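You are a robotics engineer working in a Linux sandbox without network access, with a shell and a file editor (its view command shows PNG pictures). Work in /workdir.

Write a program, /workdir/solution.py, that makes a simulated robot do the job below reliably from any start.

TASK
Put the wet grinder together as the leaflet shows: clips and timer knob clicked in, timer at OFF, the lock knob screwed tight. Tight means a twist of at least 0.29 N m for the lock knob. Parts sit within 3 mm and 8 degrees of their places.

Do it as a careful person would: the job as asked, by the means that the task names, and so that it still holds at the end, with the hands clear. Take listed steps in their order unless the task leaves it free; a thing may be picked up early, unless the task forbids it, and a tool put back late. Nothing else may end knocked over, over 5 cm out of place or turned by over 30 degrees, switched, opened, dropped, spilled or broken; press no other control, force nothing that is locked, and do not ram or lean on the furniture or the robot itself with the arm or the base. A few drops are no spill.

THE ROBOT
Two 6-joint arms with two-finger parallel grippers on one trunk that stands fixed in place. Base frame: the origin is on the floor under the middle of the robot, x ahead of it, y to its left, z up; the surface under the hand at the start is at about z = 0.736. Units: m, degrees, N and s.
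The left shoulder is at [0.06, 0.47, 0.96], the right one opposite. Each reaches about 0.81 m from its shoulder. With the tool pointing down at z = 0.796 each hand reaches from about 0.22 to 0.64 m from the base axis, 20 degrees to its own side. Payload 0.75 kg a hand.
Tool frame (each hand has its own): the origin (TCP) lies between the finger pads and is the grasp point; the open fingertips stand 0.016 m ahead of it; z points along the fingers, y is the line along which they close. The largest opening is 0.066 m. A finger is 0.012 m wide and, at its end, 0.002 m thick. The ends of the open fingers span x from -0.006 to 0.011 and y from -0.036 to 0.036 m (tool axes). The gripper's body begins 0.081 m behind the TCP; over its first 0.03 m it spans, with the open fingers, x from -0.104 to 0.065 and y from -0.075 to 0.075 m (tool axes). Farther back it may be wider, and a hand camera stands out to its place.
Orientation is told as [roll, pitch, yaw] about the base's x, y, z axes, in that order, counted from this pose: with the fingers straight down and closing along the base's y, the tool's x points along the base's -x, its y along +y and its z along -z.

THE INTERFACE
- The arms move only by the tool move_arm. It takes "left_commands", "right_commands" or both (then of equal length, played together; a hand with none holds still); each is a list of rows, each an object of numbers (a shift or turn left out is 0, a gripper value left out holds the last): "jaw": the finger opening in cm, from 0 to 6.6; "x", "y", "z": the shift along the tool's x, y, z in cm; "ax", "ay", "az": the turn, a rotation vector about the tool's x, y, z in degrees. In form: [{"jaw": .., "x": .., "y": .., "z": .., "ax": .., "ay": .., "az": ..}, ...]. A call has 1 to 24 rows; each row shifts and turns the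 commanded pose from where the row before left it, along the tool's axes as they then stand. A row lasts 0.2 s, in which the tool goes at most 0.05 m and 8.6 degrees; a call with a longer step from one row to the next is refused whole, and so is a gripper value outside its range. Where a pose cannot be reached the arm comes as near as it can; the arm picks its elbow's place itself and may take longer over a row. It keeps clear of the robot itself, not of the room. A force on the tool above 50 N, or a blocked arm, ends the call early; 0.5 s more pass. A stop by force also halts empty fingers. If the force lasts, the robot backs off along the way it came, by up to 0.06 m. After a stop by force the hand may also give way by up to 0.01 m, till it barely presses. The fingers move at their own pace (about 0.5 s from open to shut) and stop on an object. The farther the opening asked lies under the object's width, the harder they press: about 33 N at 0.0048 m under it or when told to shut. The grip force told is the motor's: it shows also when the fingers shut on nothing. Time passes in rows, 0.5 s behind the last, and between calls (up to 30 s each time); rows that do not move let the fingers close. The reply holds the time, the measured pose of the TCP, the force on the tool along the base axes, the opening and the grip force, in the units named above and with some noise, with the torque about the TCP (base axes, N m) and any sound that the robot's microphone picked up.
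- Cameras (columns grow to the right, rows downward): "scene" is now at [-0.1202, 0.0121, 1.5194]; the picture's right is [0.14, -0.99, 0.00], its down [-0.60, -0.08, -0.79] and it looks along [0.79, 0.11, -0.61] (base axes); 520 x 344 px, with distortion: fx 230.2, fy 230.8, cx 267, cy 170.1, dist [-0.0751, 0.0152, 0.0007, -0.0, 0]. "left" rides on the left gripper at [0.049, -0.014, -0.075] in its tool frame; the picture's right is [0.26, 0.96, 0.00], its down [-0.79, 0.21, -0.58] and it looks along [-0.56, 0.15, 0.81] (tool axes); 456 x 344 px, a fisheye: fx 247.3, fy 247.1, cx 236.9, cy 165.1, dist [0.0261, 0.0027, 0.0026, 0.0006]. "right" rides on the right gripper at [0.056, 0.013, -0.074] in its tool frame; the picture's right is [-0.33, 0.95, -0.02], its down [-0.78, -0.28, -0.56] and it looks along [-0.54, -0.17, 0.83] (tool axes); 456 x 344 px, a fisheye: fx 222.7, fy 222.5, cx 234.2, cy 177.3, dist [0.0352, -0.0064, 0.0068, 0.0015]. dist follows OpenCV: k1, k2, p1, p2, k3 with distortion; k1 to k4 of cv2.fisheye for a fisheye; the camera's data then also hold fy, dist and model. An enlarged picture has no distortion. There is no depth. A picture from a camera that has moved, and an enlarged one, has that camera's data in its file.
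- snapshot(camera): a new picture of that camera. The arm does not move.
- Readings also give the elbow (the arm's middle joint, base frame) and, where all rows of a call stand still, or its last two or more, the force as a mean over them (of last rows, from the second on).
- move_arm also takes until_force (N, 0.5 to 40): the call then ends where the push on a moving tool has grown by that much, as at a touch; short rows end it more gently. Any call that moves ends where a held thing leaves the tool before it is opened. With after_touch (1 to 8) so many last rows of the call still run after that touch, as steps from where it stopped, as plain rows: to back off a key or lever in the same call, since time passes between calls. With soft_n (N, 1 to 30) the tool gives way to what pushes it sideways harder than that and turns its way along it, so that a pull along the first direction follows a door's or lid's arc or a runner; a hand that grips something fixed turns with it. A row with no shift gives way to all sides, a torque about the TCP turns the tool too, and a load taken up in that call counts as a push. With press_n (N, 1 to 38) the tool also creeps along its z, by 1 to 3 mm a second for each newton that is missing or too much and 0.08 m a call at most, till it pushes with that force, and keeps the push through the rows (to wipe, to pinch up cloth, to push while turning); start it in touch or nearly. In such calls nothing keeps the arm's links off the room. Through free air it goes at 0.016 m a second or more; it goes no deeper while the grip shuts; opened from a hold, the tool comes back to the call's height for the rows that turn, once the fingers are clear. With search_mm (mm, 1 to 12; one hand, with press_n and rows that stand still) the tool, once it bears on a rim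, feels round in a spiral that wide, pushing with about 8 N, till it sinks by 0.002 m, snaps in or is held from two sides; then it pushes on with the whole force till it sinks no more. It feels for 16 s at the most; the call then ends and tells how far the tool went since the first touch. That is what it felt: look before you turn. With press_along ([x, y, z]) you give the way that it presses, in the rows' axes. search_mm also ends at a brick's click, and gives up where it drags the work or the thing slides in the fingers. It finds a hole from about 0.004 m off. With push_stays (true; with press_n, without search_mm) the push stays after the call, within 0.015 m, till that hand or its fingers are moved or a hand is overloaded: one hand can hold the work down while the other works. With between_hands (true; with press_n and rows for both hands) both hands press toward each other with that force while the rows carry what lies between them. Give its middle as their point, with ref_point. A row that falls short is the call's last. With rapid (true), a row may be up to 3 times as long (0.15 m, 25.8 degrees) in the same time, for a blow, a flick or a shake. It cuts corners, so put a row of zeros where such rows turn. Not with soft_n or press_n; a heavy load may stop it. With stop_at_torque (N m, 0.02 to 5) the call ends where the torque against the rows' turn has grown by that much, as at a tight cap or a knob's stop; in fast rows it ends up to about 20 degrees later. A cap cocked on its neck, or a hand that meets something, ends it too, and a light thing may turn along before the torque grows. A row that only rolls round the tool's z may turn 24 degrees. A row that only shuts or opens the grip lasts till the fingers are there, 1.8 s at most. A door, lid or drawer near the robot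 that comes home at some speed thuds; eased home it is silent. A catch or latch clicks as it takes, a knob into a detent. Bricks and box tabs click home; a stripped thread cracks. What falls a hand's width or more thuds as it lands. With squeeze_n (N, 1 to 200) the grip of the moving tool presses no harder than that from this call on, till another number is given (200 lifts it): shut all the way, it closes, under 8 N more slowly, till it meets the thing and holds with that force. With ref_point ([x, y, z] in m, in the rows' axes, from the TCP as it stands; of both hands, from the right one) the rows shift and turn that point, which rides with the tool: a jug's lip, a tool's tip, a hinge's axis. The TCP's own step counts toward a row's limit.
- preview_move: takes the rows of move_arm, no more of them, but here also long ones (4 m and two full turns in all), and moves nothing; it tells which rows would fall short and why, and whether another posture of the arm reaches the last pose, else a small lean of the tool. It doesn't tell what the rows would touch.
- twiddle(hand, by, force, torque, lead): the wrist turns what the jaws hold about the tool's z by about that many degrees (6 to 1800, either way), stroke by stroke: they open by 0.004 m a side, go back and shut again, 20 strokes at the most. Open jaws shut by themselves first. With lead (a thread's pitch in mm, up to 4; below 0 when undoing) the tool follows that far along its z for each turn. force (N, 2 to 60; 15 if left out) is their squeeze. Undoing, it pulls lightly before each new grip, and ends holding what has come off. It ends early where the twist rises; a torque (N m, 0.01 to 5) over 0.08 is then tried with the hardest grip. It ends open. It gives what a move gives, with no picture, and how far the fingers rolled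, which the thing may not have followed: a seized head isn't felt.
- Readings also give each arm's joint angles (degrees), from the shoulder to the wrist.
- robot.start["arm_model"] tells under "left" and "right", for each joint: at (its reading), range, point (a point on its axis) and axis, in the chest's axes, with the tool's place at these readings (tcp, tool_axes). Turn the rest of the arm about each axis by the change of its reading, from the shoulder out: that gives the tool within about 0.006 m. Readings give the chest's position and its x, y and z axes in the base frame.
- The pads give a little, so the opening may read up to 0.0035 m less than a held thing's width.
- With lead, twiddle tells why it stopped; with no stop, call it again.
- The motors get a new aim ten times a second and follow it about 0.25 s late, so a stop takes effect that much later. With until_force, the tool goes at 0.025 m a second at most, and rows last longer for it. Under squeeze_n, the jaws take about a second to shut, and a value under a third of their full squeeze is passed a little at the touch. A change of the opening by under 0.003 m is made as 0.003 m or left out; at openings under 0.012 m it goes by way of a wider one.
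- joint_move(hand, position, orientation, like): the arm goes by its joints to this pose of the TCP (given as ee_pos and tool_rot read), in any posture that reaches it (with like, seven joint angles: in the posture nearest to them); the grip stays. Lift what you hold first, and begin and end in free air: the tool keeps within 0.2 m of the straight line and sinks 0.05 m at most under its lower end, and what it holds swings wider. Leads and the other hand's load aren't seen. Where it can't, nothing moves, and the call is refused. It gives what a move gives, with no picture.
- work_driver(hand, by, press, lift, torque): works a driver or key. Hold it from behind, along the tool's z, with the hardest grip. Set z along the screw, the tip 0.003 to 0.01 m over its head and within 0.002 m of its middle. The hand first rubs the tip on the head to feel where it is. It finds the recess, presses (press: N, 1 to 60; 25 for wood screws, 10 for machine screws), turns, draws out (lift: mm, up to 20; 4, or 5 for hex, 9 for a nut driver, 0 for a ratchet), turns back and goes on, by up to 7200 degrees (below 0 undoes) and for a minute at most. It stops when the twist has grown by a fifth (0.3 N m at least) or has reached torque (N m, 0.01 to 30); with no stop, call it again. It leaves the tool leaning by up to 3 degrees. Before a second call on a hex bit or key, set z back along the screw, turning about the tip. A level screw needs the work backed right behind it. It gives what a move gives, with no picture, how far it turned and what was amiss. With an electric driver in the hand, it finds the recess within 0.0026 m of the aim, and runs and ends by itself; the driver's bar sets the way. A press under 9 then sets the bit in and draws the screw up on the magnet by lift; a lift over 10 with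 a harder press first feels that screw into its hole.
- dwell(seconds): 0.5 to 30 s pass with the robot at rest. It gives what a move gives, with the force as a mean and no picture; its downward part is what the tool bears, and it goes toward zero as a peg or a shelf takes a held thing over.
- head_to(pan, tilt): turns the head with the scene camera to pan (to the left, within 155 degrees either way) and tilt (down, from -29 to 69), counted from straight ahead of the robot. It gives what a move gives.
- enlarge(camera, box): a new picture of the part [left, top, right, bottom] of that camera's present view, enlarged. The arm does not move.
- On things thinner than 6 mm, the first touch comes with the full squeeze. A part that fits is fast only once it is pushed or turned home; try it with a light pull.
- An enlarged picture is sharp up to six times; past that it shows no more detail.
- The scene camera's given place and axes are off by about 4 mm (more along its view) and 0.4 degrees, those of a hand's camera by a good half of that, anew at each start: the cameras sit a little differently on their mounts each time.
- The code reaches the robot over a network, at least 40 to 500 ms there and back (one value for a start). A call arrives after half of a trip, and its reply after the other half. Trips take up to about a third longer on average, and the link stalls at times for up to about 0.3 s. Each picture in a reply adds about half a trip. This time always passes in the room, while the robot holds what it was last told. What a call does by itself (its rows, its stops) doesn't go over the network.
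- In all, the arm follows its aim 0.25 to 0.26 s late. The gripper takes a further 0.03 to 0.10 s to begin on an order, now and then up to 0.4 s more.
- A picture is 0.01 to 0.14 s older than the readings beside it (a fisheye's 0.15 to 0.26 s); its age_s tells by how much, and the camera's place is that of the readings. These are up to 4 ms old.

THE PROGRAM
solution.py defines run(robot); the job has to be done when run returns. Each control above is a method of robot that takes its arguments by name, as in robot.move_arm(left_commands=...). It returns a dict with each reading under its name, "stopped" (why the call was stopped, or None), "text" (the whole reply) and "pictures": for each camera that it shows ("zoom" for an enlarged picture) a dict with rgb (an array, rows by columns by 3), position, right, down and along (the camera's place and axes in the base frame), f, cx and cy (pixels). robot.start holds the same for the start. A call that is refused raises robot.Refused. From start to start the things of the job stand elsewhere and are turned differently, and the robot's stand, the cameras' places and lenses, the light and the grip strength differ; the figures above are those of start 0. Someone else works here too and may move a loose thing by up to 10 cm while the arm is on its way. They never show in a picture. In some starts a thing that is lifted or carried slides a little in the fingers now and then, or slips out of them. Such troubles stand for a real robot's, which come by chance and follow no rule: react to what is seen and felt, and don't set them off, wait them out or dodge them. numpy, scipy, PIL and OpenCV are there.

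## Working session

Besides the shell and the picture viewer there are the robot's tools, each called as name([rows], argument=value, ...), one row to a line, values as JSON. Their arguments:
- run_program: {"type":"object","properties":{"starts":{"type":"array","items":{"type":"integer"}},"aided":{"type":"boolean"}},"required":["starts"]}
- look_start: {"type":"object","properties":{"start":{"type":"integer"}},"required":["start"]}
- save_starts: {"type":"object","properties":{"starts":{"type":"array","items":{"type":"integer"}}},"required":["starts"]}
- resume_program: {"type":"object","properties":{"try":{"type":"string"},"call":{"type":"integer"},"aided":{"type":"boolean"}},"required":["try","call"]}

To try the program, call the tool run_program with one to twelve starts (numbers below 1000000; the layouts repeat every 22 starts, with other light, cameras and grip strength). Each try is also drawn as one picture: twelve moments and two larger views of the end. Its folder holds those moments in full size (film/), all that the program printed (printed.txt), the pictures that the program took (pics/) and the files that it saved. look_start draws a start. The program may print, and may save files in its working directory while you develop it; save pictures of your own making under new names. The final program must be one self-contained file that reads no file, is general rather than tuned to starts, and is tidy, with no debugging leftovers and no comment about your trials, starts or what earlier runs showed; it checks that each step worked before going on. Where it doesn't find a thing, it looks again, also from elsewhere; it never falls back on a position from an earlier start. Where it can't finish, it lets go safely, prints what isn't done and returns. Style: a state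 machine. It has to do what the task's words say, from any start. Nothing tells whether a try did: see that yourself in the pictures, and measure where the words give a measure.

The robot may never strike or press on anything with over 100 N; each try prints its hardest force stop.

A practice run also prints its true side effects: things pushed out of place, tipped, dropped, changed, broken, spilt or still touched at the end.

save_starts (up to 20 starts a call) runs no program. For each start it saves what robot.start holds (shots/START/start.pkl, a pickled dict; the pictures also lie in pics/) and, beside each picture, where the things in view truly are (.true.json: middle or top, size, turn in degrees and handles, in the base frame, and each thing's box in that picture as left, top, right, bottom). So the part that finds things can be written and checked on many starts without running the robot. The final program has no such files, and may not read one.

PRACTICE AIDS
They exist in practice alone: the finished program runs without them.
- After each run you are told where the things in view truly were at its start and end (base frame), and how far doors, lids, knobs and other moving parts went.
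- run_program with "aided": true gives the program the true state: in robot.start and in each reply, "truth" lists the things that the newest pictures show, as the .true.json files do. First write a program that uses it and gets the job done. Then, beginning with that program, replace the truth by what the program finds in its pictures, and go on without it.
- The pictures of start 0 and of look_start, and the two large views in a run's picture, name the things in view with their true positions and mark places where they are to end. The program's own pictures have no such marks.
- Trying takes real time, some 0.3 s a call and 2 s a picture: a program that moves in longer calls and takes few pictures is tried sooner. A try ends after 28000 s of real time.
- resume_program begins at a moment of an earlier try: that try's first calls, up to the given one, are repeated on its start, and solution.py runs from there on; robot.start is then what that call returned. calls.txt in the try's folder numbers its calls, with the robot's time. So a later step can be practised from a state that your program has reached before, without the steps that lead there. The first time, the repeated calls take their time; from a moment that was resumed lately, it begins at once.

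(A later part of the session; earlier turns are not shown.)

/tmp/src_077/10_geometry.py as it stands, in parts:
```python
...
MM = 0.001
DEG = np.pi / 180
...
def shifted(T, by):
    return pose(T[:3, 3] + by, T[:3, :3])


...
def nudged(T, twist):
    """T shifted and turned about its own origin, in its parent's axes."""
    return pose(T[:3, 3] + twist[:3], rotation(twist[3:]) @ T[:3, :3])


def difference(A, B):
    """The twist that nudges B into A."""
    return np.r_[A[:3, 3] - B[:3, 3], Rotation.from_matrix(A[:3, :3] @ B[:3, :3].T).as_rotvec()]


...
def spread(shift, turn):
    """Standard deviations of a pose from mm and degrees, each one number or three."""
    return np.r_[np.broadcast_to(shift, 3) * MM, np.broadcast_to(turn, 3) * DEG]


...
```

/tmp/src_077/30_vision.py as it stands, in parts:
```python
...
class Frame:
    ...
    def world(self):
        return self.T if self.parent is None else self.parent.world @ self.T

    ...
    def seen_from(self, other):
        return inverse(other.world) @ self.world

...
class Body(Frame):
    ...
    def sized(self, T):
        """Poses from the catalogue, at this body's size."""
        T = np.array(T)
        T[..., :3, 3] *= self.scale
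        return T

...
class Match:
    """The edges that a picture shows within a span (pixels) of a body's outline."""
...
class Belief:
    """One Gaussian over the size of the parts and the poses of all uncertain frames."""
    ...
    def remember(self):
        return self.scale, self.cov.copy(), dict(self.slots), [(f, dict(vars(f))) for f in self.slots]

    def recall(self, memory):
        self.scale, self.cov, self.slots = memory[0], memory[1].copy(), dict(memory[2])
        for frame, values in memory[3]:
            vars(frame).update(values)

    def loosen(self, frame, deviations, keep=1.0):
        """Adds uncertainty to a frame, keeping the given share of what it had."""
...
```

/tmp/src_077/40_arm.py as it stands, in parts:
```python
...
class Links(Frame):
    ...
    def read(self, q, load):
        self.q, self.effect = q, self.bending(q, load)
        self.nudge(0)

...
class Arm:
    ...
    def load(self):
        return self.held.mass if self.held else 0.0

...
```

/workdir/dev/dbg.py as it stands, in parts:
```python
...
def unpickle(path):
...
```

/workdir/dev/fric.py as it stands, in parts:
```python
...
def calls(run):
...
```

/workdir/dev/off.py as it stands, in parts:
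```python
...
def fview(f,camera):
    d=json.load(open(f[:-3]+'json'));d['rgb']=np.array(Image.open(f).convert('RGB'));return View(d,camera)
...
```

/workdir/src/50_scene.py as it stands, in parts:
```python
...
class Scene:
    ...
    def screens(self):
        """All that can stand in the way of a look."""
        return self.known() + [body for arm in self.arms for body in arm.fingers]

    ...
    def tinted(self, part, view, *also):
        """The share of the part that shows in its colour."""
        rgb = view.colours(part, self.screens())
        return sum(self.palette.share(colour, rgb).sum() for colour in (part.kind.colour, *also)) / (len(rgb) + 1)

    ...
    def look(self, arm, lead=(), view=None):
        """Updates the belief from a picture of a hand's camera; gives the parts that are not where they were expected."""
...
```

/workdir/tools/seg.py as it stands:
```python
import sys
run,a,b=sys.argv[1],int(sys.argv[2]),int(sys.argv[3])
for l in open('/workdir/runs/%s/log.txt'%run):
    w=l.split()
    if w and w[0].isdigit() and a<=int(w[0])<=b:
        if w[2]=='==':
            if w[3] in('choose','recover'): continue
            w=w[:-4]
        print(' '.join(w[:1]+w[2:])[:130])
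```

```bash
cd /workdir && grep -n -A42 '^class Part' src/*.py | cut -d- -f3- | head -70; python tools/seg.py 079_start139 478 612
```

```text
src/30_vision.py:71:class Part(Body):
    def __init__(self, kind):
        super().__init__(kind.shape)
        self.kind, self.name, self.mass = kind, kind.name, kind.mass
        self.found = self.handled = self.fast = self.lost_at_seat = False
        self.done = kind.name == "base"
        self.seat = None
        self.last_seen = []

    def lose(self):
        self.found, self.last_seen = self.done, [self.at] + self.last_seen[:3]
        self.lost_at_seat |= bool(self.seat) and np.linalg.norm((self.at - self.seat.at) * FLAT) < 0.03

    def offset(self, place):
        """The twist that takes a place to the part, in the axes of the place's parent."""
        T = self.seen_from(place.parent) @ self.sized(self.kind.alike)
        return difference(T[(T[:, :3, :3] * place.T[:3, :3]).sum((1, 2)).argmax()], place.T)

    def seated(self):
        """Whether it is in its place, though perhaps not yet pressed or screwed home."""
        play = 8 if self.name == "drum" else 3.5
        return bool(self.seat) and (np.abs(self.offset(self.seat)) < spread((play, play, max(play, self.kind.proud + 0.5)), 6)).all()

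    @property
    def goal(self):
        """The pose in which it is best put into its seat."""
        return self.seat.world @ ALLOWANCES.get(self.name, np.eye(4))

    @property
    def entry(self):
        return self.kind.entry * self.scale

    def cloud(self):
        return self.shape.cloud(float(np.clip(self.shape.reach / 14, 2 * MM, 12 * MM))) * self.scale

    def resting(self, spot, R):
        """Its pose when it lies, turned by R, with its middle over a spot of the ground."""
        p = spot - R @ self.shape.middle * self.scale
        p[2] = spot[2] - (self.cloud() @ R[2]).min()
        return pose(p, R)


def camera_pose(picture):
478 == carry cover
479 == align cover
480 look 7 base:0.96/142 crad:0.46/120 ston:0.21/55 ston:0.33/58 clip:0.06/19
481 look 3 cove:0.64/409
481 align [0.715, -0.69, -0.538, -0.04, 0.079, -0.816] [1.1, -0.4, 1.3, -0.1, -0.1, -0.2]
481 == insert cover
482 insert 0 [0.425, 0.719, -0.107] [6.4, -9.0, 13.9]
482 == release cover
486 look 5 crad:0.26/40 cove:0.76/355
486 seated cover True [0.203, -0.689, 0.135, 0.099, 0.384, -0.307]
486 == tick_off cover
486 plan timer knob right 8.1 4.9 True 0.0
486 == pick timer knob
490 look 1 time:-0.03/191
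490 look 1 time:-0.04/153
490 TROUBLE the timer knob is not where it was
494 look 5 base:0.96/125
494 == find timer knob
495 look 5 base:0.96/148
497 found timer knob 0.714 0.0 [0.48, -0.277, 0.745]
497 plan timer knob right 8.1 5.2 True 0.0
497 == pick timer knob
499 look 1 time:0.73/176
500 at grip [-0.0, 1.1, 0.0]
501 width 30.3 29.9
502 == carry timer knob
502 == set_aside timer knob
505 look 8 base:0.96/43 drum:0.00/0 crad:0.64/30 time:0.75/162
510 look 7 base:0.95/45 crad:0.54/45 ston:0.27/15 time:0.84/174
510 plan timer knob left 2.8 45.2 False 0.0
510 == pick timer knob
514 look 4 time:0.77/165
515 at grip [0.646, 0.541, 0.578]
516 width 30.3 29.9
517 == carry timer knob
519 == align timer knob
520 look 4 base:0.43/77 cove:0.27/37 time:0.51/156
520 align [-2.0, 3.3, -5.6, -3.0, 0.5, -0.7] [-3.0, 0.1, -0.9, -0.6, 2.7, -0.8]
523 == insert timer knob
524 insert 0 [3.0, -2.2, 16.3] [2.6, 1.9, 17.6]
526 insert 1 [0.4, -2.7, 9.8] [0.1, 2.5, 12.1]
528 insert 2 [0.2, -1.5, 9.7] [9.1, -2.0, 14.9]
530 insert 3 [0.5, -1.4, 9.8] [-19.2, 12.3, 14.8]
532 insert 4 [-0.6, 0.0, 9.8] [3.8, 0.3, 13.6]
534 insert 5 [-0.4, 0.0, 9.4] [7.3, -0.6, 16.6]
536 insert 6 [-0.4, -0.2, 9.6] [-3.8, 7.7, 15.9]
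537 TROUBLE the timer knob does not go into its place
538 look 5 base:0.96/148
538 == align timer knob
539 look 4 base:0.52/78 cove:0.29/46 time:0.51/157
539 align [-0.1, 5.5, 1.4, -10.2, 0.8, 0.7] [-1.6, -0.0, 0.4, -0.7, 12.5, -1.6]
541 look 4 base:0.47/85 cove:0.33/48 time:0.50/105
541 align [0.3, 2.1, -2.3, -7.9, 2.4, -0.1] [-4.5, -0.2, 0.6, -1.6, 20.1, -0.5]
543 look 4 base:0.37/111 cove:0.29/45 time:0.51/103
543 align [-0.7, -1.6, -1.5, 1.1, 1.4, -0.4] [-5.3, -0.2, 1.0, -2.6, 19.3, 0.6]
546 == insert timer knob
547 insert 0 [2.4, -0.7, 13.5] [-30.9, 19.7, 17.5]
549 insert 1 [2.1, -0.9, 13.4] [-29.5, 18.6, 17.6]
551 insert 2 [1.5, -0.7, 13.0] [-29.5, 14.9, 16.2]
553 insert 3 [1.6, -2.6, 11.9] [-32.2, 19.3, 17.2]
555 insert 4 [0.7, -1.7, 11.8] [-3.0, 1.8, 12.2]
557 insert 5 [1.1, -1.8, 11.8] [-34.3, 18.2, 17.3]
559 insert 6 [1.0, -1.8, 11.5] [-31.7, 18.5, 17.2]
560 TROUBLE the timer knob does not go into its place
561 look 5 base:0.96/126
561 == align timer knob
562 look 4 base:0.39/105 cove:0.31/40 time:0.51/100
562 align [-0.8, 2.7, 0.3, -0.6, -0.3, -0.9] [-6.0, -0.1, 1.4, -3.2, 19.7, -0.3]
565 == insert timer knob
566 insert 0 [0.8, -1.7, 12.2] [-18.8, 12.0, 15.6]
568 insert 1 [0.4, -1.3, 12.0] [-26.3, 13.8, 14.9]
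570 insert 2 [0.0, -0.1, 12.0] [-30.1, 15.9, 16.4]
572 insert 3 [1.5, -2.7, 12.1] [-17.7, 12.7, 16.0]
574 insert 4 [0.5, -0.8, 11.9] [-21.5, 11.5, 16.7]
576 insert 5 [0.9, -1.3, 12.1] [-24.5, 13.5, 16.5]
578 insert 6 [1.2, -2.3, 11.9] [-31.5, 19.5, 17.7]
579 TROUBLE the timer knob does not go into its place
580 look 5 base:0.96/126
580 == align timer knob
581 look 4 base:0.39/105 cove:0.40/44 time:0.52/103
581 align [-1.8, 3.9, 0.5, -1.3, 0.1, -0.6] [-5.6, 0.0, 1.7, -3.8, 20.8, -1.0]
584 == insert timer knob
585 insert 0 [1.4, -1.7, 11.5] [-28.7, 13.3, 15.8]
587 insert 1 [1.0, -1.2, 11.7] [-23.8, 8.7, 13.7]
589 insert 2 [0.8, -0.3, 12.4] [-25.9, 13.3, 16.1]
591 SOUND ['heard: snap']
591 insert 3 [1.3, -2.3, 11.3] [-31.6, 19.2, 16.3]
593 insert 4 [-0.0, -0.5, 11.2] [-24.7, 8.9, 12.7]
595 insert 5 [0.1, -0.5, 10.7] [-33.2, 17.6, 16.3]
597 insert 6 [0.1, -1.0, 10.8] [-32.2, 16.5, 15.2]
598 TROUBLE the timer knob does not go into its place
599 look 5 base:0.97/126
599 == put_back timer knob
599 == set_aside timer knob
600 TROUBLE the left arm was stopped: stopped in row 4 (left hand): the force on the tool passed its limit at 50 N (the readings a
601 look 5 base:0.97/150
601 == put_back timer knob
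601 == set_aside timer knob
603 TROUBLE the left arm was stopped: stopped in row 4 (left hand): the force on the tool passed its limit at 50 N (the readings a
603 TROUBLE the timer knob has slipped out of the fingers
608 look 5 base:0.95/161
608 == find timer knob
609 look 5 base:0.97/138
611 look 0
611 in seat timer knob None 0.0 0.0
```

```bash
cd /workdir && python tools/mont.py /tmp/m.jpg 2 1.2 runs/079_start139/v514.jpg runs/079_start139/v520.jpg runs/079_start139/v539.jpg runs/079_start139/v562.jpg; sed -n 110,390p src/30_vision.py
```

```text
        return pose(p, R)


def camera_pose(picture):
    u, _, vt = np.linalg.svd(np.array([picture["right"], picture["down"], picture["along"]]).T)
    return pose(picture["position"], u @ vt)


def doubled(normals):
    x, y = normals[..., 0], normals[..., 1]
    return np.stack([x * x - y * y, 2 * x * y], -1)


def sample(image, uv):
    flat = np.asarray(uv, np.float32).reshape(-1, 2)
    grid = np.resize(flat, (len(flat) // 512 + 1, 512, 2))
    values = cv2.remap(image, grid, None, cv2.INTER_LINEAR, borderMode=cv2.BORDER_REPLICATE)
    return values.reshape(-1, *image.shape[2:])[:len(flat)].reshape(uv.shape[:-1] + image.shape[2:])


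class View:
    """A picture with its lens and the frame of its camera."""

    def __init__(self, picture, camera):
        self.camera = camera
        self.rgb = cv2.GaussianBlur(np.asarray(picture["rgb"], np.float32), (0, 0), 0.8)
        self.size = np.array(self.rgb.shape[1::-1])
        self.focus = np.array([picture["f"], picture.get("fy", picture["f"])])
        self.centre = np.array([picture["cx"], picture["cy"]]) - 0.5
        self.lens, self.dist = picture.get("model"), picture.get("dist")
        tone = np.log(self.rgb + 25)
        self.tone = tone + 0.7 * (tone - tone.mean(2, keepdims=True))
        self.fields = {}

    def pixels(self, seen):
        """Picture positions of points that are given in the camera's axes."""
        if self.lens == "fisheye":
            r = np.hypot(seen[..., :1], seen[..., 1:2]) + 1e-12
            a = np.minimum(np.arctan2(r, seen[..., 2:]), 1.5)
            flat = seen[..., :2] * (a / r * np.polyval(np.r_[self.dist[::-1], 1], a * a))
        else:
            flat = seen[..., :2] / np.maximum(seen[..., 2:], 1e-3)
            if self.lens:
                k1, k2, p1, p2, k3 = self.dist
                x, y = flat[..., 0], flat[..., 1]
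                rr = x * x + y * y
                gain = 1 + rr * (k1 + rr * (k2 + rr * k3))
                flat = np.stack([x * gain + 2 * p1 * x * y + p2 * (rr + 2 * x * x),
                                 y * gain + 2 * p2 * x * y + p1 * (rr + 2 * y * y)], -1)
        return flat * self.focus + self.centre

    def project(self, points):
        return self.pixels(apply(inverse(self.camera.world), points))

    def shows(self, uv, margin=3):
        inside = ((uv > margin) & (uv < self.size - 1 - margin)).all(-1)
        if self.lens == "fisheye":
            inside &= (((uv - self.centre) / self.focus) ** 2).sum(-1) < 1.04
        return inside

    def pixel_size(self, point):
        return np.linalg.norm(point - self.camera.at) / self.focus[0]

    def field(self, blur):
        """Edge directions as doubled angles, with a length near 1 on clear edges."""
        if blur not in self.fields:
            gx, gy = (cv2.Scharr(self.tone, -1, *d) / 32 for d in ((1, 0), (0, 1)))
            xx, yy, xy = (gx * gx).sum(2), (gy * gy).sum(2), (gx * gy).sum(2)
            field = np.dstack([xx - yy, 2 * xy]) / (xx + yy + 0.04 ** 2)[..., None]
            self.fields[blur] = cv2.GaussianBlur(field, (0, 0), blur) if blur else field
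        return self.fields[blur]

    def unhidden(self, points, bodies):
        keep, eye = self.shows(self.project(points)), self.camera.at
        for body in bodies:
            if keep.any():
                keep[keep] = ~body.hides(points[keep], eye)
        return keep

    def outline(self, body, others=(), gap=3.0):
        """The body's visible edge points (own axes), their picture positions and their normals there."""
        every = max(1, round(gap * self.pixel_size(body.middle) / Shape.SPACING))
        points, along, lifted = body.shape.outline(body.local(self.camera.at), every)
        keep = self.unhidden(body.point(lifted), [other for other in others if other is not body])
        points, along = points[keep], along[keep]
        uv = self.project(body.point(points))
        run = unit(self.project(body.point(points + 0.1 * MM * along)) - uv)
        return points, uv, run[:, ::-1] * [1, -1]

    def colours(self, part, others):
        """The picture's colours at the points of a part that show."""
        points, eye = part.cloud() / part.scale, part.local(self.camera.at)
        points = part.point(points[~part.shape.hides(points + MM * unit(eye - points), eye)])
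        return sample(self.rgb, self.project(points[self.unhidden(points, [other for other in others if other is not part])]))

    def agreement(self, uv, normals, blur=0):
        return (sample(self.field(blur), uv) * doubled(normals)).sum(-1)

    def best_shift(self, uv, normals, span, blur):
        """The shift in pixels at which an outline fits best, and its score there."""
        corner = np.floor(uv.min(0)).astype(int)
        cell = np.round(uv - corner).astype(int)
        w, h = cell.max(0) + 1
        stamp = np.zeros((h, w, 2), np.float32)
        np.add.at(stamp, (cell[:, 1], cell[:, 0]), doubled(normals) / (len(uv) + 10))
        move = np.float32([[1, 0, span - corner[0]], [0, 1, span - corner[1]]])
        area = cv2.warpAffine(self.field(blur), move, (w + 2 * span, h + 2 * span), flags=cv2.INTER_NEAREST)
        _, score, _, spot = cv2.minMaxLoc(cv2.matchTemplate(area, stamp, cv2.TM_CCORR))
        return np.array(spot) - span, score

    def crossings(self, uv, normals, span):
        """Offsets and weights of the three clearest edges along each normal."""
        steps = np.arange(-span - 1.5, span + 1.6, 0.5)
        line = uv[:, None] + steps[:, None] * normals[:, None]
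        side = (normals[:, ::-1] * [1, -1])[:, None]
        tone = sum(sample(self.tone, line + k * side) for k in (-1.3, 0, 1.3)) / 3
        slope = np.linalg.norm(tone[:, 2:] - tone[:, :-2], axis=2)
        a, b, c = slope[:, :-2], slope[:, 1:-1], slope[:, 2:]
        offset = steps[2:-2] + 0.25 * (a - c) / np.minimum(a - 2 * b + c, -1e-9)
        aligned = self.agreement(line[:, 2:-2], normals[:, None])
        weight = np.where((b >= a) & (b > c) & (aligned > 0.1), aligned * b / (b + 0.05), 0)
        best = np.argsort(-weight, axis=1)[:, :3]
        return np.take_along_axis(offset, best, 1), np.take_along_axis(weight, best, 1)


class Match:
    """The edges that a picture shows within a span (pixels) of a body's outline."""

    def __init__(self, view, body, others, span):
        self.view, self.body, self.span = view, body, span
        self.points, self.uv, self.normals = view.outline(body, others)
        self.count = len(self.points)
        self.offsets, self.weights = view.crossings(self.uv, self.normals, np.ceil(span))
        self.score = view.agreement(self.uv, self.normals).sum() / (self.count + 1)

    def gaps(self):
        """How far each point now lies from its likeliest edge, and the weight of that measurement."""
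        moved = self.view.project(self.body.point(self.points)) - self.uv
        gaps = self.offsets - (moved * self.normals).sum(1)[:, None]
        trust = self.weights / (1 + (gaps / (0.6 * self.span)) ** 2) ** 2
        pick = np.arange(self.count), trust.argmax(1)
        noise = np.hypot(0.5, 0.25 * MM / self.view.pixel_size(self.body.middle))
        return gaps[pick], trust[pick] / noise ** 2 / (1 + trust[pick].sum() / 30)

    def evidence(self, flow):
        """What the gaps tell of the body's motion, given that blur and shadows make an outline a little too large or small."""
        gaps, weights = self.gaps()
        stiffness, force = (flow.T * weights) @ flow, (gaps * weights) @ flow
        swelling = stiffness[6] / (stiffness[6, 6] + (self.body.shape.reach / (0.25 * MM)) ** 2)
        return stiffness - np.outer(swelling, stiffness[6]), force - swelling * force[6]


class Belief:
    """One Gaussian over the size of the parts and the poses of all uncertain frames."""

    def __init__(self):
        self.scale = 1.0
        self.cov = np.array([[0.025 ** 2]])
        self.slots = {}

    def remember(self):
        return self.scale, self.cov.copy(), dict(self.slots), [(f, dict(vars(f))) for f in self.slots]

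    def recall(self, memory):
        self.scale, self.cov, self.slots = memory[0], memory[1].copy(), dict(memory[2])
        for frame, values in memory[3]:
            vars(frame).update(values)

    def loosen(self, frame, deviations, keep=1.0):
        """Adds uncertainty to a frame, keeping the given share of what it had."""
        if frame not in self.slots:
            self.slots[frame] = slice(len(self.cov), len(self.cov) + frame.size)
            self.cov = np.pad(self.cov, (0, frame.size))
        slot = self.slots[frame]
        self.cov[slot] *= keep
        self.cov[:, slot] *= keep
        self.cov[slot, slot] += np.diag(deviations ** 2)

    def put(self, frame, parent, T, deviations):
        """Gives a frame a new pose in a parent, unrelated to what was believed of it."""
        frame.parent, frame.T = parent, T
        self.loosen(frame, deviations, keep=0)
        self.nudge(np.zeros(len(self.cov)))

    def nudge(self, change):
        self.scale *= np.exp(change[0])
        for frame, slot in self.slots.items():
            frame.nudge(change[slot])
            if isinstance(frame, Part):
                frame.scale = self.scale

    def motion(self, frame, other):
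        """How the unknowns shift, turn and grow a frame against another, in the world's axes."""
        motion = np.zeros((7, len(self.cov)))
        motion[6, 0] = isinstance(frame, Part)
        for sign, end in ((1, frame), (-1, other)):
            for link in end.chain():
                if link in self.slots:
                    axes = link.parent.world[:3, :3] if link.parent else np.eye(3)
                    shift, turn = axes @ link.basis().reshape(2, 3, -1)
                    shift = shift + np.cross(turn.T, frame.at - link.at).T
                    motion[:6, self.slots[link]] += sign * np.vstack([shift, turn])
        return motion

    @staticmethod
    def flow(view, body, points, normals):
        """How far edge points move along their normals as the body shifts, turns and grows."""
        world = body.point(points)
        uv = view.project(world + 1e-5 * np.eye(4, 3)[:, None])
        pull = ((uv[:3] - uv[3]) * normals).sum(2).T / 1e-5
        return np.c_[pull, np.cross(world - body.at, pull), (pull * (world - body.at)).sum(1)]

    def sweep(self, view, bodies, others):
        """Tries the three most uncertain ways in which the outlines can move; gives the best change."""
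        outlines = [(body, *view.outline(body, others)) for body in bodies]
        flow = np.vstack([self.flow(view, body, p, n) @ self.motion(body, view.camera) for body, p, _, n in outlines])
        if len(flow) < 8:
            return np.zeros(len(self.cov))
        some = slice(None, None, len(flow) // 220 + 1)
        flow = flow[some] / np.sqrt(len(flow[some]))
        variances, modes = np.linalg.eigh(flow @ self.cov @ flow.T)
        sigmas = np.sqrt(np.abs(variances[-3:])) + 1e-6
        ways = self.cov @ flow.T @ modes[:, -3:] / sigmas ** 2
        step = max(1.5, np.prod(5 * sigmas + 2) ** (1 / 3) / 22)
        grid = np.stack(np.meshgrid(*[step * np.arange(-n, n + 1) for n in (2.7 * sigmas / step).round()]), -1).reshape(-1, 3)
        points, drift = [], []
        for body, p, _, _ in outlines:
            twist, arm = (self.motion(body, view.camera) @ ways).T, (body.point(p) - body.at)[:, None]
            points.append(body.point(p))
            drift.append(twist[:, :3] + np.cross(twist[:, 3:6], arm) + twist[:, 6:] * arm)
        uv = view.project(np.vstack(points)[some] + np.einsum("gk,nkd->gnd", grid, np.vstack(drift)[some]))
        normals = np.vstack([o[3] for o in outlines])[some]
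        score = (view.agreement(uv, normals, round(step)) * view.shows(uv)).mean(1)
        return ways @ grid[np.argmax(score * np.exp(-0.015 * ((grid / sigmas) ** 2).sum(1)))]

    def fit(self, pairs, others, spans, start=None):
        """Updates the belief until, for each pair of view and body, the outline lies on the picture's edges."""
        state = np.zeros(len(self.cov)) if start is None else start
        self.nudge(state)
        for span in spans:
            matches = [Match(view, body, others, span) for view, body in pairs]
            used = [(m, self.motion(m.body, m.view.camera), self.flow(m.view, m.body, m.points, m.normals))
                    for m in matches if m.count > 3]
            for _ in range(3):
                information, pull = np.zeros_like(self.cov), np.zeros_like(state)
                for match, motion, flow in used:
                    stiffness, force = match.evidence(flow)
                    information += motion.T @ stiffness @ motion
                    pull += force @ motion
                damping = np.eye(len(state)) + self.cov @ information
                change = np.linalg.solve(damping, self.cov @ (pull + information @ state)) - state
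                self.nudge(change)
                state = state + change
        cov = np.linalg.solve(damping, self.cov)
        self.cov = (cov + cov.T) / 2
        return matches

    def observe(self, view, bodies, others, groups):
        """Fits the bodies that show in a picture, leaving out those that are not where they were believed to be.

        The coarse search goes by the given groups of bodies, which move independently. Gives the matches by body.
        """
        shown = [body for body in bodies if len(view.outline(body, others)[0]) >= 10]
        if not shown:
            return {}
        memory = self.remember()
        groups = [[body for body in group if body in shown] for group in groups]
        start = sum(self.sweep(view, group, others) for group in list(filter(None, groups)) or [shown])
        matches = {m.body: m for m in self.fit([(view, body) for body in shown], others, (6, 4, 2.5, 2), start)}
        sound = [body for body in shown if matches[body].score > SEEN]
        if len(sound) < len(shown):
            self.recall(memory)
            if sound:
                matches.update({m.body: m for m in self.fit([(view, b) for b in sound], others, (6, 4, 2.5, 2), start)})
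        return matches


SEEN = 0.27  # the share of an outline that must lie on edges
```

View /tmp/m.jpg

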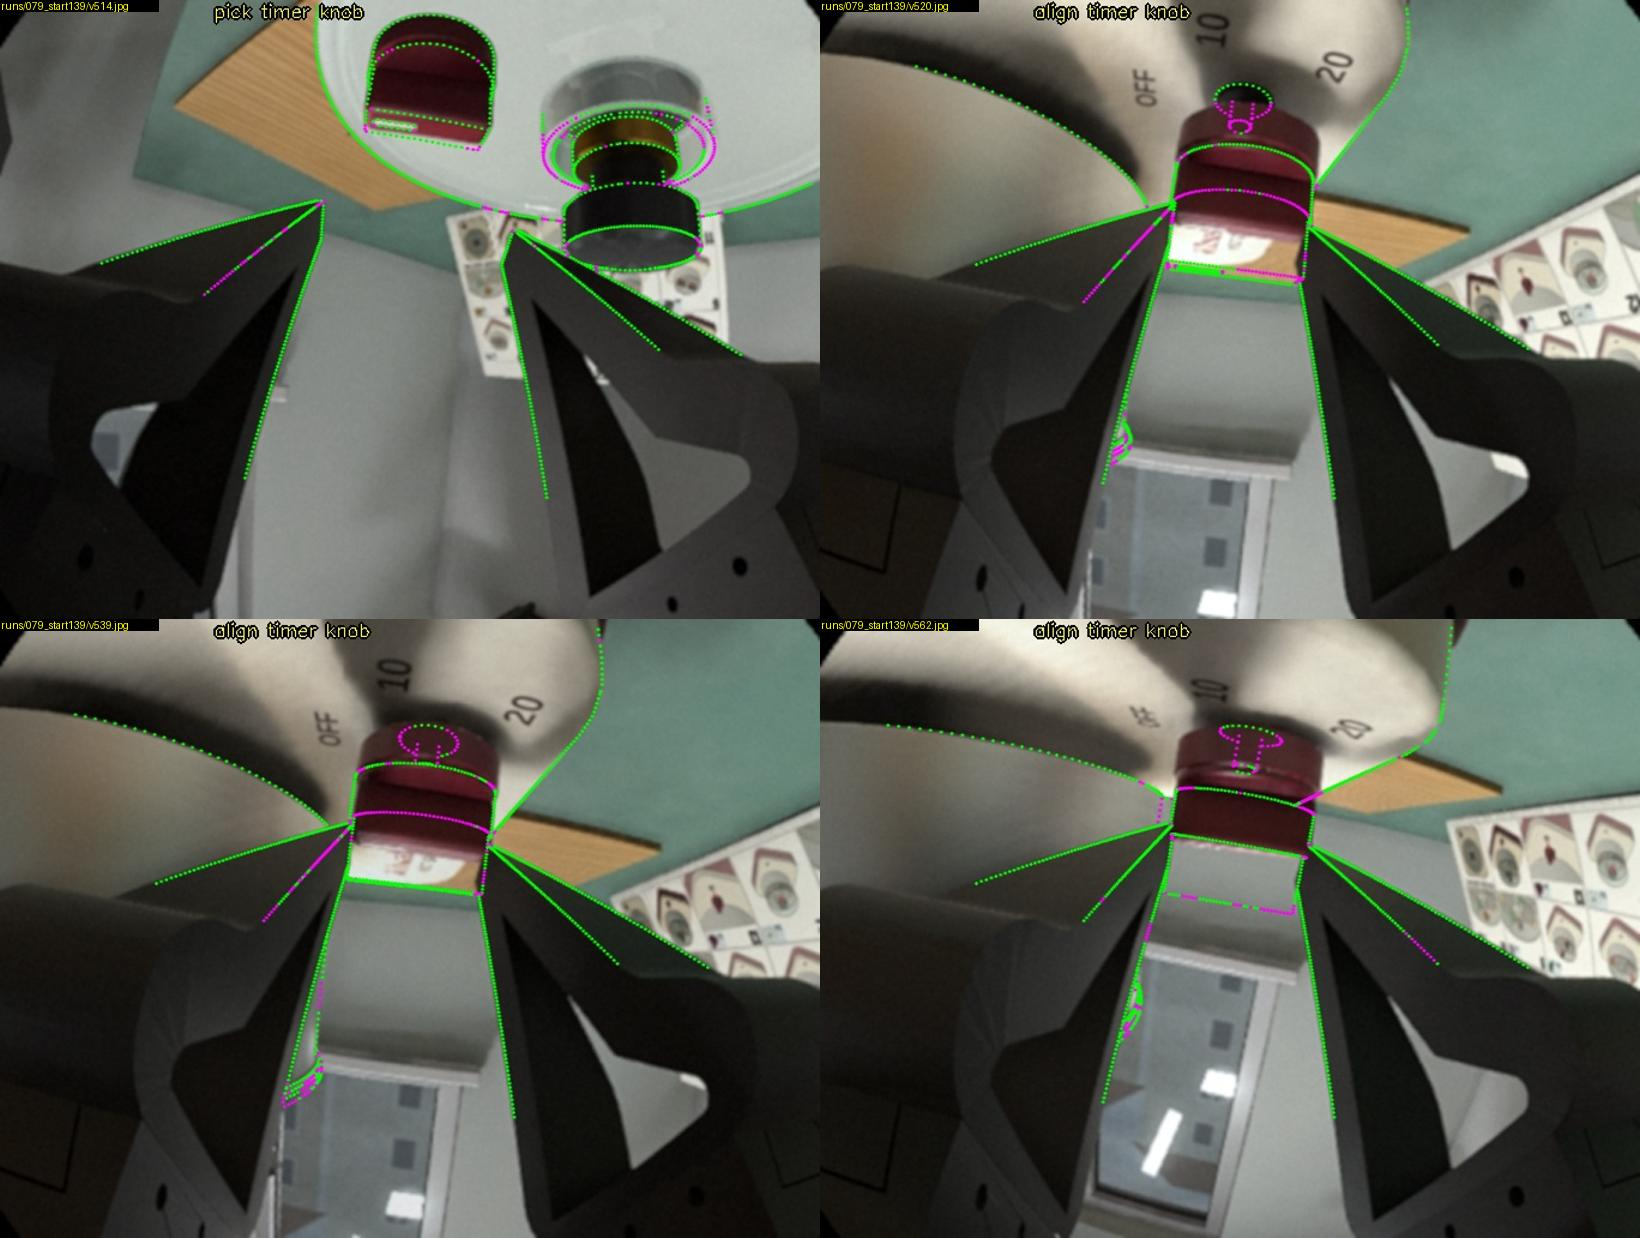

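```bash
cd /workdir && cat dev/dbg.py dev/off.py dev/hook.py
```

```text
class Proxy:
    def __init__(s,robot): s.r=robot;s.n=0;s.t=0;s.truth=None;s.log=[]
    def __getstate__(s): return dict(n=s.n,t=s.t,truth=None,log=[])
    def __setstate__(s,d): s.__dict__.update(d)
    def __getattr__(s,k):
        a=getattr(s.__dict__['r'],k)
        if k in('start','Refused'): return a
        def f(**kw):
            s.n+=1;r=a(**kw);s.t=r.get('time_s',s.t)
            if r.get('pictures'): s.truth=r.get('truth')
            s.log.append((s.n,k,kw,{x:y for x,y in r.items() if x!='pictures'}))
            x=[l for l in r['text'].splitlines() if any(w in l.lower() for w in('sound','heard','click','thud','crack'))]
            if x: note('SOUND',x)
            return r
        return f
PX=None;LOGF=None;NP=[0];JOB=None
def note(*w):
    print('%d %.0fs'%(PX.n,PX.t),*[np.round(x,1 if np.abs(x).max()>.9 else 3).tolist() if isinstance(x,(np.ndarray,float)) else x for x in w],file=LOGF,flush=True)
_ob=Belief.observe
def _observe(self,view,bodies,others,*a,**k):
    m=_ob(self,view,bodies,others,*a,**k);p=JOB.todo[0] if JOB.todo else None
    cv2.imwrite('v%03d.jpg'%PX.n,overlay(view,list(m)+(JOB.arm.fingers if JOB.arm else []),others,label=' '*22+'%s %s'%(JOB.now,p and p.name)))
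    pickle.dump(dict(lens={k:v for k,v in vars(view).items() if k in('focus','centre','lens','dist')},cam=view.camera.world,scale=self.scale,truth=PX.truth,state=JOB.now,side=JOB.arm and JOB.arm.side,hand=JOB.arm and JOB.arm.hand.world,width=JOB.arm and JOB.arm.width,
        bodies=[(JOB.scene.parts.index(b),b.name,b.world,getattr(b.parent,'name','grip'),m[b].score if b in m else None) for b in bodies]),open('w%03d.pkl'%PX.n,'wb'))
    s=' '.join('%s:%.2f/%d'%(b.name[:4],x.score,x.count) for b,x in m.items() if b in(p,JOB.scene.base,JOB.scene.cradle) or x.score<.4)
    e=''
    for b in m:
        T=[b.middle-t['centre'] for t in PX.truth or [] if TRUE.get(t['name'])==b.name]
        if T and b in(p,JOB.scene.base): e+=' %s%s'%(b.name[:4],(min(T,key=np.linalg.norm)*1000).round(1).tolist())
    note('  look',len(m),s,e);return m
Belief.observe=_observe
class Done(Exception): pass
def tr(name,near):
    return min([t for t in PX.truth if TRUE.get(t['name'])==name],key=lambda t:np.linalg.norm(near-t['centre']))
def save(self,name):
    class Pk(pickle.Pickler):
        def persistent_id(s,o):
            if isinstance(o,type) and globals().get(o.__name__) is o and o.__module__==Job.__module__: return o.__name__
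            return SHAPES.get(id(o))
    with open('ck_%03d_%s_%s.pkl'%(PX.n,self.now,name.split()[0]),'wb') as f: Pk(f).dump(self)
def _step(self,state):
    self.now=state.__name__;name=self.todo[0].name if self.todo else '-'
    note('==',self.now,name,'cpu %.0f mem %d'%(time.process_time(),__import__('resource').getrusage(0).ru_maxrss>>10))
    save(self,name)
    if STOP(self.now,name): raise Done
    try: return state()
    except Trouble as t: note('TROUBLE',t);raise
Job.step=_step
View.__getstate__=lambda s:{k:v for k,v in vars(s).items() if k not in('rgb','tone','fields','raw')}
KINDS=catalogue();catalogue=lambda:KINDS
SHAPES={**{id(k):('kind',i) for i,k in enumerate(KINDS)},**{id(k.shape):('shape',i) for i,k in enumerate(KINDS)},**{id(v):('finger',i) for i,v in FINGERS.items()}}
STOP=lambda state,part:False
RESUME=None;AFTER=None
def unpickle(path):
    class Up(pickle.Unpickler):
        def persistent_load(s,i): return globals()[i] if isinstance(i,str) else FINGERS[i[1]] if i[0]=='finger' else KINDS[i[1]] if i[0]=='kind' else KINDS[i[1]].shape
    J=Up(open(path,'rb')).load();J.planner.fouling={}
    if hasattr(J,'upright') and not hasattr(J,'drag'):
        J.stage=J.choose;J.drag=12.;J.rounds=J.presses=0;J.bearing=J.upright;J.scene.sides={a:J.scene.table.at+(.57,a.sign*.29,0) for a in J.arms}
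        for p in J.scene.parts: p.done=p not in J.todo;p.fast=False
        for a in J.arms: a.snapped=False;J.scene.eyes[a].palette=Palette()
    return J
def run(robot):
    global PX,LOGF,JOB
    LOGF=open('log.txt','w')
    try:
        if RESUME and robot.start.get('time_s',1)>0:
            JOB=unpickle(RESUME);PX=JOB.robot;PX.r=robot
            AFTER(JOB) if AFTER else JOB.run(getattr(JOB,JOB.now))
        else:
            pickle.dump(robot.start,open('start.pkl','wb'));PX=Proxy(robot);JOB=Job(PX);JOB.run()
    except Done: pass
    except Exception: print(traceback.format_exc()[-900:])
    save(JOB,'END');pickle.dump(PX.log,open('calls.pkl','wb'));print('left:',[p.name for p in JOB.todo][:1])
Arm.spent=False;Part.handled=False;Planner.failed=[]
Part.lost_at_seat=False;Job.retries=0
Scene.helper=None
Job.catches=0
import glob
for f in sorted(glob.glob('/workdir/src/*.py'))+['/workdir/dev/hook.py','/workdir/dev/dbg.py']: exec(compile(open(f).read(),f,'exec'))
def note(*w): print(*w)
def ck(run,n): return unpickle(sorted(glob.glob('/workdir/runs/%s/ck_%s*'%(run,n)))[-1])
import json
from PIL import Image
def fview(f,camera):
    d=json.load(open(f[:-3]+'json'));d['rgb']=np.array(Image.open(f).convert('RGB'));return View(d,camera)
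def jview(d,n,camera):
    w=pickle.load(open(d+'/w%03d.pkl'%n,'rb'));L=w['lens']
    im=cv2.resize(cv2.imread(d+'/v%03d.jpg'%n)[...,::-1],None,fx=1/1.5,fy=1/1.5,interpolation=cv2.INTER_AREA)
    return View(dict(rgb=im,f=L['focus'][0],fy=L['focus'][1],cx=L['centre'][0]+.5,cy=L['centre'][1]+.5,model=L['lens'],dist=L['dist']),camera)
import pickle,time,os,sys,traceback
np.set_printoptions(suppress=True,linewidth=200,precision=3)
def overlay(view,bodies,others,k=1.5,label=''):
    im=cv2.resize(cv2.cvtColor(view.raw,cv2.COLOR_RGB2BGR),None,fx=k,fy=k,interpolation=cv2.INTER_CUBIC)
    for b in bodies:
        _,uv,n=view.outline(b,others,gap=2.5)
        if len(uv):
            for p,s in zip((uv+.5)*k-.5,view.agreement(uv,n)): cv2.circle(im,(int(p[0]*8),int(p[1]*8)),6,(0,255,0) if s>.3 else (255,0,255),-1,cv2.LINE_AA,3)
    cv2.putText(im,label,(2,14),0,.5,(0,0,0),3);cv2.putText(im,label,(2,14),0,.5,(0,255,255))
    return im
_vi=View.__init__
def _vinit(self,picture,camera): _vi(self,picture,camera);self.raw=np.asarray(picture['rgb'],np.uint8)
View.__init__=_vinit
TRUE={'grinder motor base':'base','drive coupling':'coupling','grinder drum':'drum','seal collar':'collar','roller cradle':'cradle','roller stone':'stone','batter wiper':'wiper','thrust washer':'washer','drum cover':'cover','axle clip':'clip','lock knob':'lock knob','timer knob':'timer knob','pressure sleeve':'sleeve'}
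```

```bash
cd /workdir && cat > /tmp/held.py <<'EOF'
exec(open('/workdir/dev/off.py').read())
import collections
S=collections.defaultdict(list)
for d in sorted(glob.glob('/workdir/runs/07[1-9]*_start*')):
    for f in sorted(glob.glob(d+'/w*.pkl')):
        w=pickle.load(open(f,'rb'))
        if w['state'] not in('align','set_aside','release','start_thread') or w['lens']['lens']!='fisheye': continue
        for b in w['bodies']:
            if b[3]=='grip' and b[4] is not None and np.linalg.norm(b[2][:3,3]-w['hand'][:3,3])<.085 and b[1]!='base' and abs(w['width'])<.06:
                S[b[1]].append((b[4],os.path.basename(d),os.path.basename(f)[1:-4],w['state']))
for k,v in S.items():
    v.sort();print(k,len(v),np.percentile([x[0] for x in v],[2,5,10,25,50,75]).round(2),[(round(float(x[0]),2),x[1][1:3]+'_'+x[1][9:],x[2]) for x in v[:7]])
EOF
python /tmp/held.py; ls runs/079_start139/pics | wc -l; ls runs/079_start139/pics | tail -30 | tr '\n' ' '; df -h /workdir | tail -1
```

```text
coupling 52 [0.7  0.73 0.73 0.76 0.79 0.8 ] [(0.67, '73_87', '055'), (0.7, '76_109', '058'), (0.73, '77_116', '058'), (0.73, '74_85', '067'), (0.73, '71_75', '053'), (0.73, '74_107', '065'), (0.74, '79_131', '064')]
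drum 66 [0.67 0.69 0.7  0.72 0.75 0.87] [(0.66, '78_121', '084'), (0.66, '78_128', '090'), (0.68, '73_82', '087'), (0.69, '78_124', '089'), (0.69, '71_80', '096'), (0.69, '78_124', '084'), (0.69, '71_75', '082')]
collar 43 [0.68 0.69 0.7  0.74 0.76 0.77] [(0.67, '74_107', '117'), (0.68, '76_108', '139'), (0.69, '79_150', '136'), (0.69, '76_112', '107'), (0.7, '76_111', '109'), (0.7, '77_117', '112'), (0.71, '77_116', '108')]
cradle 44 [0.58 0.65 0.67 0.69 0.71 0.73] [(0.3, '78_125', '168'), (0.62, '73_82', '126'), (0.64, '76_108', '175'), (0.66, '78_125', '171'), (0.67, '74_86', '160'), (0.67, '76_112', '123'), (0.67, '76_113', '133')]
stone 174 [0.41 0.43 0.48 0.59 0.67 0.74] [(0.38, '71_78', '152'), (0.4, '77_117', '167'), (0.4, '74_98', '163'), (0.41, '77_117', '164'), (0.41, '79_136', '202'), (0.42, '73_95', '262'), (0.42, '73_95', '265')]
clip 310 [0.58 0.6  0.62 0.67 0.72 0.77] [(0.55, '74_84', '242'), (0.55, '79_139', '255'), (0.56, '77_116', '211'), (0.56, '79_139', '246'), (0.56, '76_112', '208'), (0.58, '74_107', '335'), (0.58, '77_120', '194')]
wiper 225 [0.5  0.58 0.62 0.66 0.7  0.75] [(0.47, '76_113', '447'), (0.47, '76_113', '448'), (0.47, '76_113', '421'), (0.48, '73_87', '313'), (0.49, '73_87', '312'), (0.5, '76_112', '302'), (0.52, '76_111', '343')]
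sleeve 37 [0.47 0.55 0.6  0.61 0.66 0.67] [(0.44, '78_125', '482'), (0.48, '78_125', '480'), (0.57, '71_78', '331'), (0.59, '74_85', '324'), (0.6, '76_113', '470'), (0.6, '78_121', '396'), (0.61, '77_120', '336')]
washer 36 [0.74 0.76 0.77 0.79 0.81 0.83] [(0.73, '77_120', '354'), (0.74, '71_79', '435'), (0.77, '76_109', '378'), (0.77, '73_95', '413'), (0.77, '76_112', '343'), (0.77, '73_87', '357'), (0.78, '79_139', '326')]
lock knob 102 [0.43 0.45 0.46 0.52 0.56 0.59] [(0.37, '79_142', '428'), (0.4, '79_142', '431'), (0.43, '77_120', '376'), (0.44, '76_109', '404'), (0.45, '79_142', '439'), (0.45, '73_87', '373'), (0.45, '79_142', '423')]
cover 39 [0.48 0.48 0.5  0.55 0.61 0.63] [(0.47, '74_84', '520'), (0.48, '78_122', '509'), (0.48, '78_121', '558'), (0.5, '71_76', '479'), (0.5, '71_77', '547'), (0.5, '78_128', '480'), (0.51, '79_142', '551')]
timer knob 60 [0.5  0.51 0.52 0.62 0.68 0.72] [(0.49, '73_82', '596'), (0.5, '79_139', '541'), (0.51, '79_139', '520'), (0.51, '79_139', '562'), (0.51, '79_139', '539'), (0.51, '79_139', '543'), (0.52, '79_139', '581')]
356
801_zoom.json 801_zoom.png 804_left.json 804_left.png 807_left.json 807_left.png 810_left.json 810_left.png 813_left.json 813_left.png 834_left.json 834_left.png 850_left.json 850_left.png 863_left.json 863_left.png 875_left.json 875_left.png 878_left.json 878_left.png 888_zoom.json 888_zoom.png 891_zoom.json 891_zoom.png 895_zoom.json 895_zoom.png 899_left.json 899_left.png 904_left.json 904_left.png /dev/vda        252G   17G   65G  21% /
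```

```bash
cd /workdir && cat > /tmp/slides.py <<'EOF'
import glob,os,re,numpy as np
for d in sorted(glob.glob('/workdir/runs/07[1-9]*_start*')):
    if not os.path.exists(d+'/log.txt'): continue
    last=np.zeros(6);out=[]
    for l in open(d+'/log.txt'):
        w=l.split()
        if w[2]=='==':
            part=w[4]
            if w[3]=='pick': last=np.zeros(6)
        if w[2]=='align':
            g=np.array(eval(re.findall(r'\[[^\]]*\]',l)[1]));c=g-last;last=g
            if np.hypot(c[0],c[2])>3.5 or abs(c[4])>5.5: out.append('%s %s %s'%(w[0],part,c[[0,2,4]].round(0).tolist()))
    if out: print(os.path.basename(d),'; '.join(out))
EOF
python /tmp/slides.py; cat runs/079_start139/pics/804_left.json | head -c 900; ls runs/079_start139/pics | grep png | awk -F_ '$1>490 && $1<600' | tr '\n' ' '; sed -n 515,523p runs/079_start139/calls.txt | cut -c1-120
```

```text
071_start76 195 clip [-1.0, 0.0, -6.0]
071_start78 152 stone [-0.0, -0.0, -6.0]; 154 stone [1.0, 0.0, 6.0]
071_start79 195 clip [-0.0, -1.0, -6.0]
071_start80 166 stone [-0.0, 0.0, -6.0]
073_start82 574 cover [3.0, 4.0, 0.0]
073_start87 166 stone [-0.0, 0.0, -6.0]
074_start107 166 stone [-1.0, 0.0, -6.0]
074_start98 447 lock [-0.0, -0.0, -7.0]
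076_start110 221 clip [-1.0, 2.0, -6.0]
076_start112 151 stone [1.0, 5.0, -0.0]
077_start116 87 drum [0.0, 4.0, 0.0]
077_start120 161 stone [-1.0, -0.0, -6.0]; 368 lock [-0.0, 0.0, -7.0]
078_start125 168 cradle [1.0, -1.0, 14.0]; 171 cradle [3.0, 3.0, -1.0]
079_start130 415 wiper [3.0, 3.0, 7.0]
079_start131 291 clip [-1.0, 1.0, -8.0]
079_start136 399 lock [2.0, 4.0, -0.0]
079_start139 539 timer [1.0, 1.0, 10.0]; 541 timer [-3.0, 0.0, 8.0]
079_start142 431 lock [-4.0, -1.0, -5.0]
{"position": [0.5252, 0.1229, 0.9348], "right": [-0.9472, -0.2367, 0.2164], "down": [-0.254, 0.9656, -0.0557], "along": [-0.1957, -0.1078, -0.9748], "f": 227.2, "cx": 232.9, "cy": 176.9, "fy": 227.0, "dist": [0.0639, -0.0024, 0.0051, 0.0013], "model": "fisheye", "age_s": 0.188}496_right.png 503_right.png 509_right.png 515_right.png 521_right.png 526_left.png 531_zoom.png 532_left.png 537_left.png 541_right.png 545_zoom.png 546_zoom.png 547_zoom.png 548_zoom.png 550_right.png 557_right.png 562_right.png 566_left.png 572_left.png 591_zoom.png 592_left.png 594_left.png 596_left.png 515 1005.7 s move_arm
516 1006.7 s move_arm
517 1008.1 s move_arm
518 1014.4 s move_arm
519 1016.0 s move_arm
520 1016.1 s snapshot
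521 1018.8 s move_arm
522 1019.8 s move_arm
523 1020.8 s move_arm
```

```bash
cd /workdir && cat >> dev/off.py <<'EOF'
_thumbs={}
def raw_of(d,n,side):
    small=lambda f:cv2.resize(cv2.imread(f),(57,43),interpolation=cv2.INTER_AREA).astype(float)
    if (d,side) not in _thumbs: _thumbs[d,side]={f:small(f) for f in glob.glob(d+'/pics/*_%s.png'%side)}
    if not os.path.exists(d+'/v%03d.jpg'%n) or not _thumbs[d,side]: return None
    t=small(d+'/v%03d.jpg'%n)
    e,f=min((np.percentile(np.abs(t-x).mean(2),80),f) for f,x in _thumbs[d,side].items())
    return f if e<1.6 else None
EOF
cat > /tmp/idx.py <<'EOF'
exec(open('/workdir/dev/off.py').read())
import collections
out=[];c=collections.Counter()
for d in sorted(glob.glob('/workdir/runs/07[6-9]*_start*')):
    C={x[0]:x for x in pickle.load(open(d+'/calls.pkl','rb'))}
    for f in sorted(glob.glob(d+'/ck_*_align_*.pkl')):
        n=int(os.path.basename(f).split('_')[1])
        k=next((k for k in (n+1,n+2) if k in C and C[k][1]=='snapshot'),None)
        if k is None: continue
        r=raw_of(d,k,C[k][2]['camera'])
        c[f.split('_')[-1],bool(r)]+=1
        if r: out.append((f,r))
pickle.dump(out,open('/tmp/heldidx.pkl','wb'));print(c);print([o for o in out if '139' in o[0] and 'timer' in o[0]])
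EOF
time python /tmp/idx.py
```

```text
Counter({('clip.pkl', True): 50, ('coupling.pkl', True): 31, ('drum.pkl', True): 28, ('stone.pkl', False): 28, ('timer.pkl', True): 27, ('collar.pkl', True): 26, ('wiper.pkl', False): 26, ('stone.pkl', True): 25, ('cradle.pkl', False): 22, ('cover.pkl', True): 22, ('wiper.pkl', True): 21, ('washer.pkl', False): 14, ('lock.pkl', True): 13, ('sleeve.pkl', True): 12, ('lock.pkl', False): 11, ('sleeve.pkl', False): 10, ('washer.pkl', True): 8, ('cradle.pkl', True): 4, ('clip.pkl', False): 4})
[('/workdir/runs/079_start139/ck_519_align_timer.pkl', '/workdir/runs/079_start139/pics/572_left.png'), ('/workdir/runs/079_start139/ck_538_align_timer.pkl', '/workdir/runs/079_start139/pics/592_left.png'), ('/workdir/runs/079_start139/ck_561_align_timer.pkl', '/workdir/runs/079_start139/pics/615_left.png'), ('/workdir/runs/079_start139/ck_580_align_timer.pkl', '/workdir/runs/079_start139/pics/635_left.png'), ('/workdir/runs/079_start139/ck_658_align_timer.pkl', '/workdir/runs/079_start139/pics/714_left.png'), ('/workdir/runs/079_start139/ck_746_align_timer.pkl', '/workdir/runs/079_start139/pics/804_left.png')]
real	0m29.078s
user	0m24.511s
sys	0m2.606s
```

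```bash
cd /workdir && cat > /tmp/hl.py <<'EOF'
exec(open('/workdir/dev/off.py').read())
Belief.observe=_ob
import collections
def note(*w): pass
def narrow(part): return spread((0.8, 0.2, 0.6), 1) if part.name == "clip" else spread((1.2, 0.2, 1.2), (1, 4, 1))
def one(J,view,drop,doubt):
    arm,part,scene=J.arm,J.part,J.scene
    m=J.belief.remember()
    arm.grip.T=shifted(arm.grip.T,-drop*MM*arm.hand.world[2,:3]*[1,0,1])
    J.belief.loosen(arm.grip,doubt)
    amiss=scene.look(arm,(part,part.seat.parent),view)
    M=Match(view,part,scene.screens(),1)
    r=dict(score=M.score,count=M.count,tint=scene.tinted(part,view),T=part.seen_from(arm.hand),amiss=part in amiss)
    J.belief.recall(m);return r
HYP=[(0,None),(0,spread((4,.3,4),(1,10,1))),(4,spread((3,.3,3),(1,7,1))),(9,spread((3,.3,3),(1,7,1)))]
def err(part,T,ref):
    A=T@part.sized(part.kind.alike);A=A[(A[:,:3,:3]*ref[:3,:3]).sum((1,2)).argmax()]
    d=difference(A,ref);return np.linalg.norm(d[:3])/MM
idx=pickle.load(open('/tmp/heldidx.pkl','rb'))
k=int(sys.argv[1]);rng=np.random.default_rng(k);res=[]
for f,r in idx[k::2]:
    J=unpickle(f);arm,part=J.arm,J.part
    if part.name=='drum': continue
    view=fview(r,arm.camera);m=J.belief.remember()
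    for t in range(3):
        J.belief.recall(m)
        drop=rng.uniform(2,9)*(t>0);sh=rng.normal(0,1.5,3)*[1,0,1]*(t>0);a=rng.normal(0,5)*(t>0)
        arm.grip.T=nudged(arm.grip.T,np.r_[(drop*arm.hand.world[2,:3]*[1,0,1]+sh)*MM,0,a*DEG,0])
        t0=time.process_time()
        R=[one(J,view,d,narrow(part) if s is None else s) for d,s in HYP]
        if t==0: ref=R[0]['T']
        for x in R: x['err']=err(part,x['T'],ref)
        res.append((f[14:],part.name,t,drop,R,time.process_time()-t0))
pickle.dump(res,open('/tmp/hl%d.pkl'%k,'wb'))
EOF
export OMP_NUM_THREADS=1 OPENBLAS_NUM_THREADS=1; (python /tmp/hl.py 0 & python /tmp/hl.py 1; wait); echo done
```

```text
Still running in the background as job /tmp/bash_jobs.1000/b1390db3bf61 (pid 22426).
```

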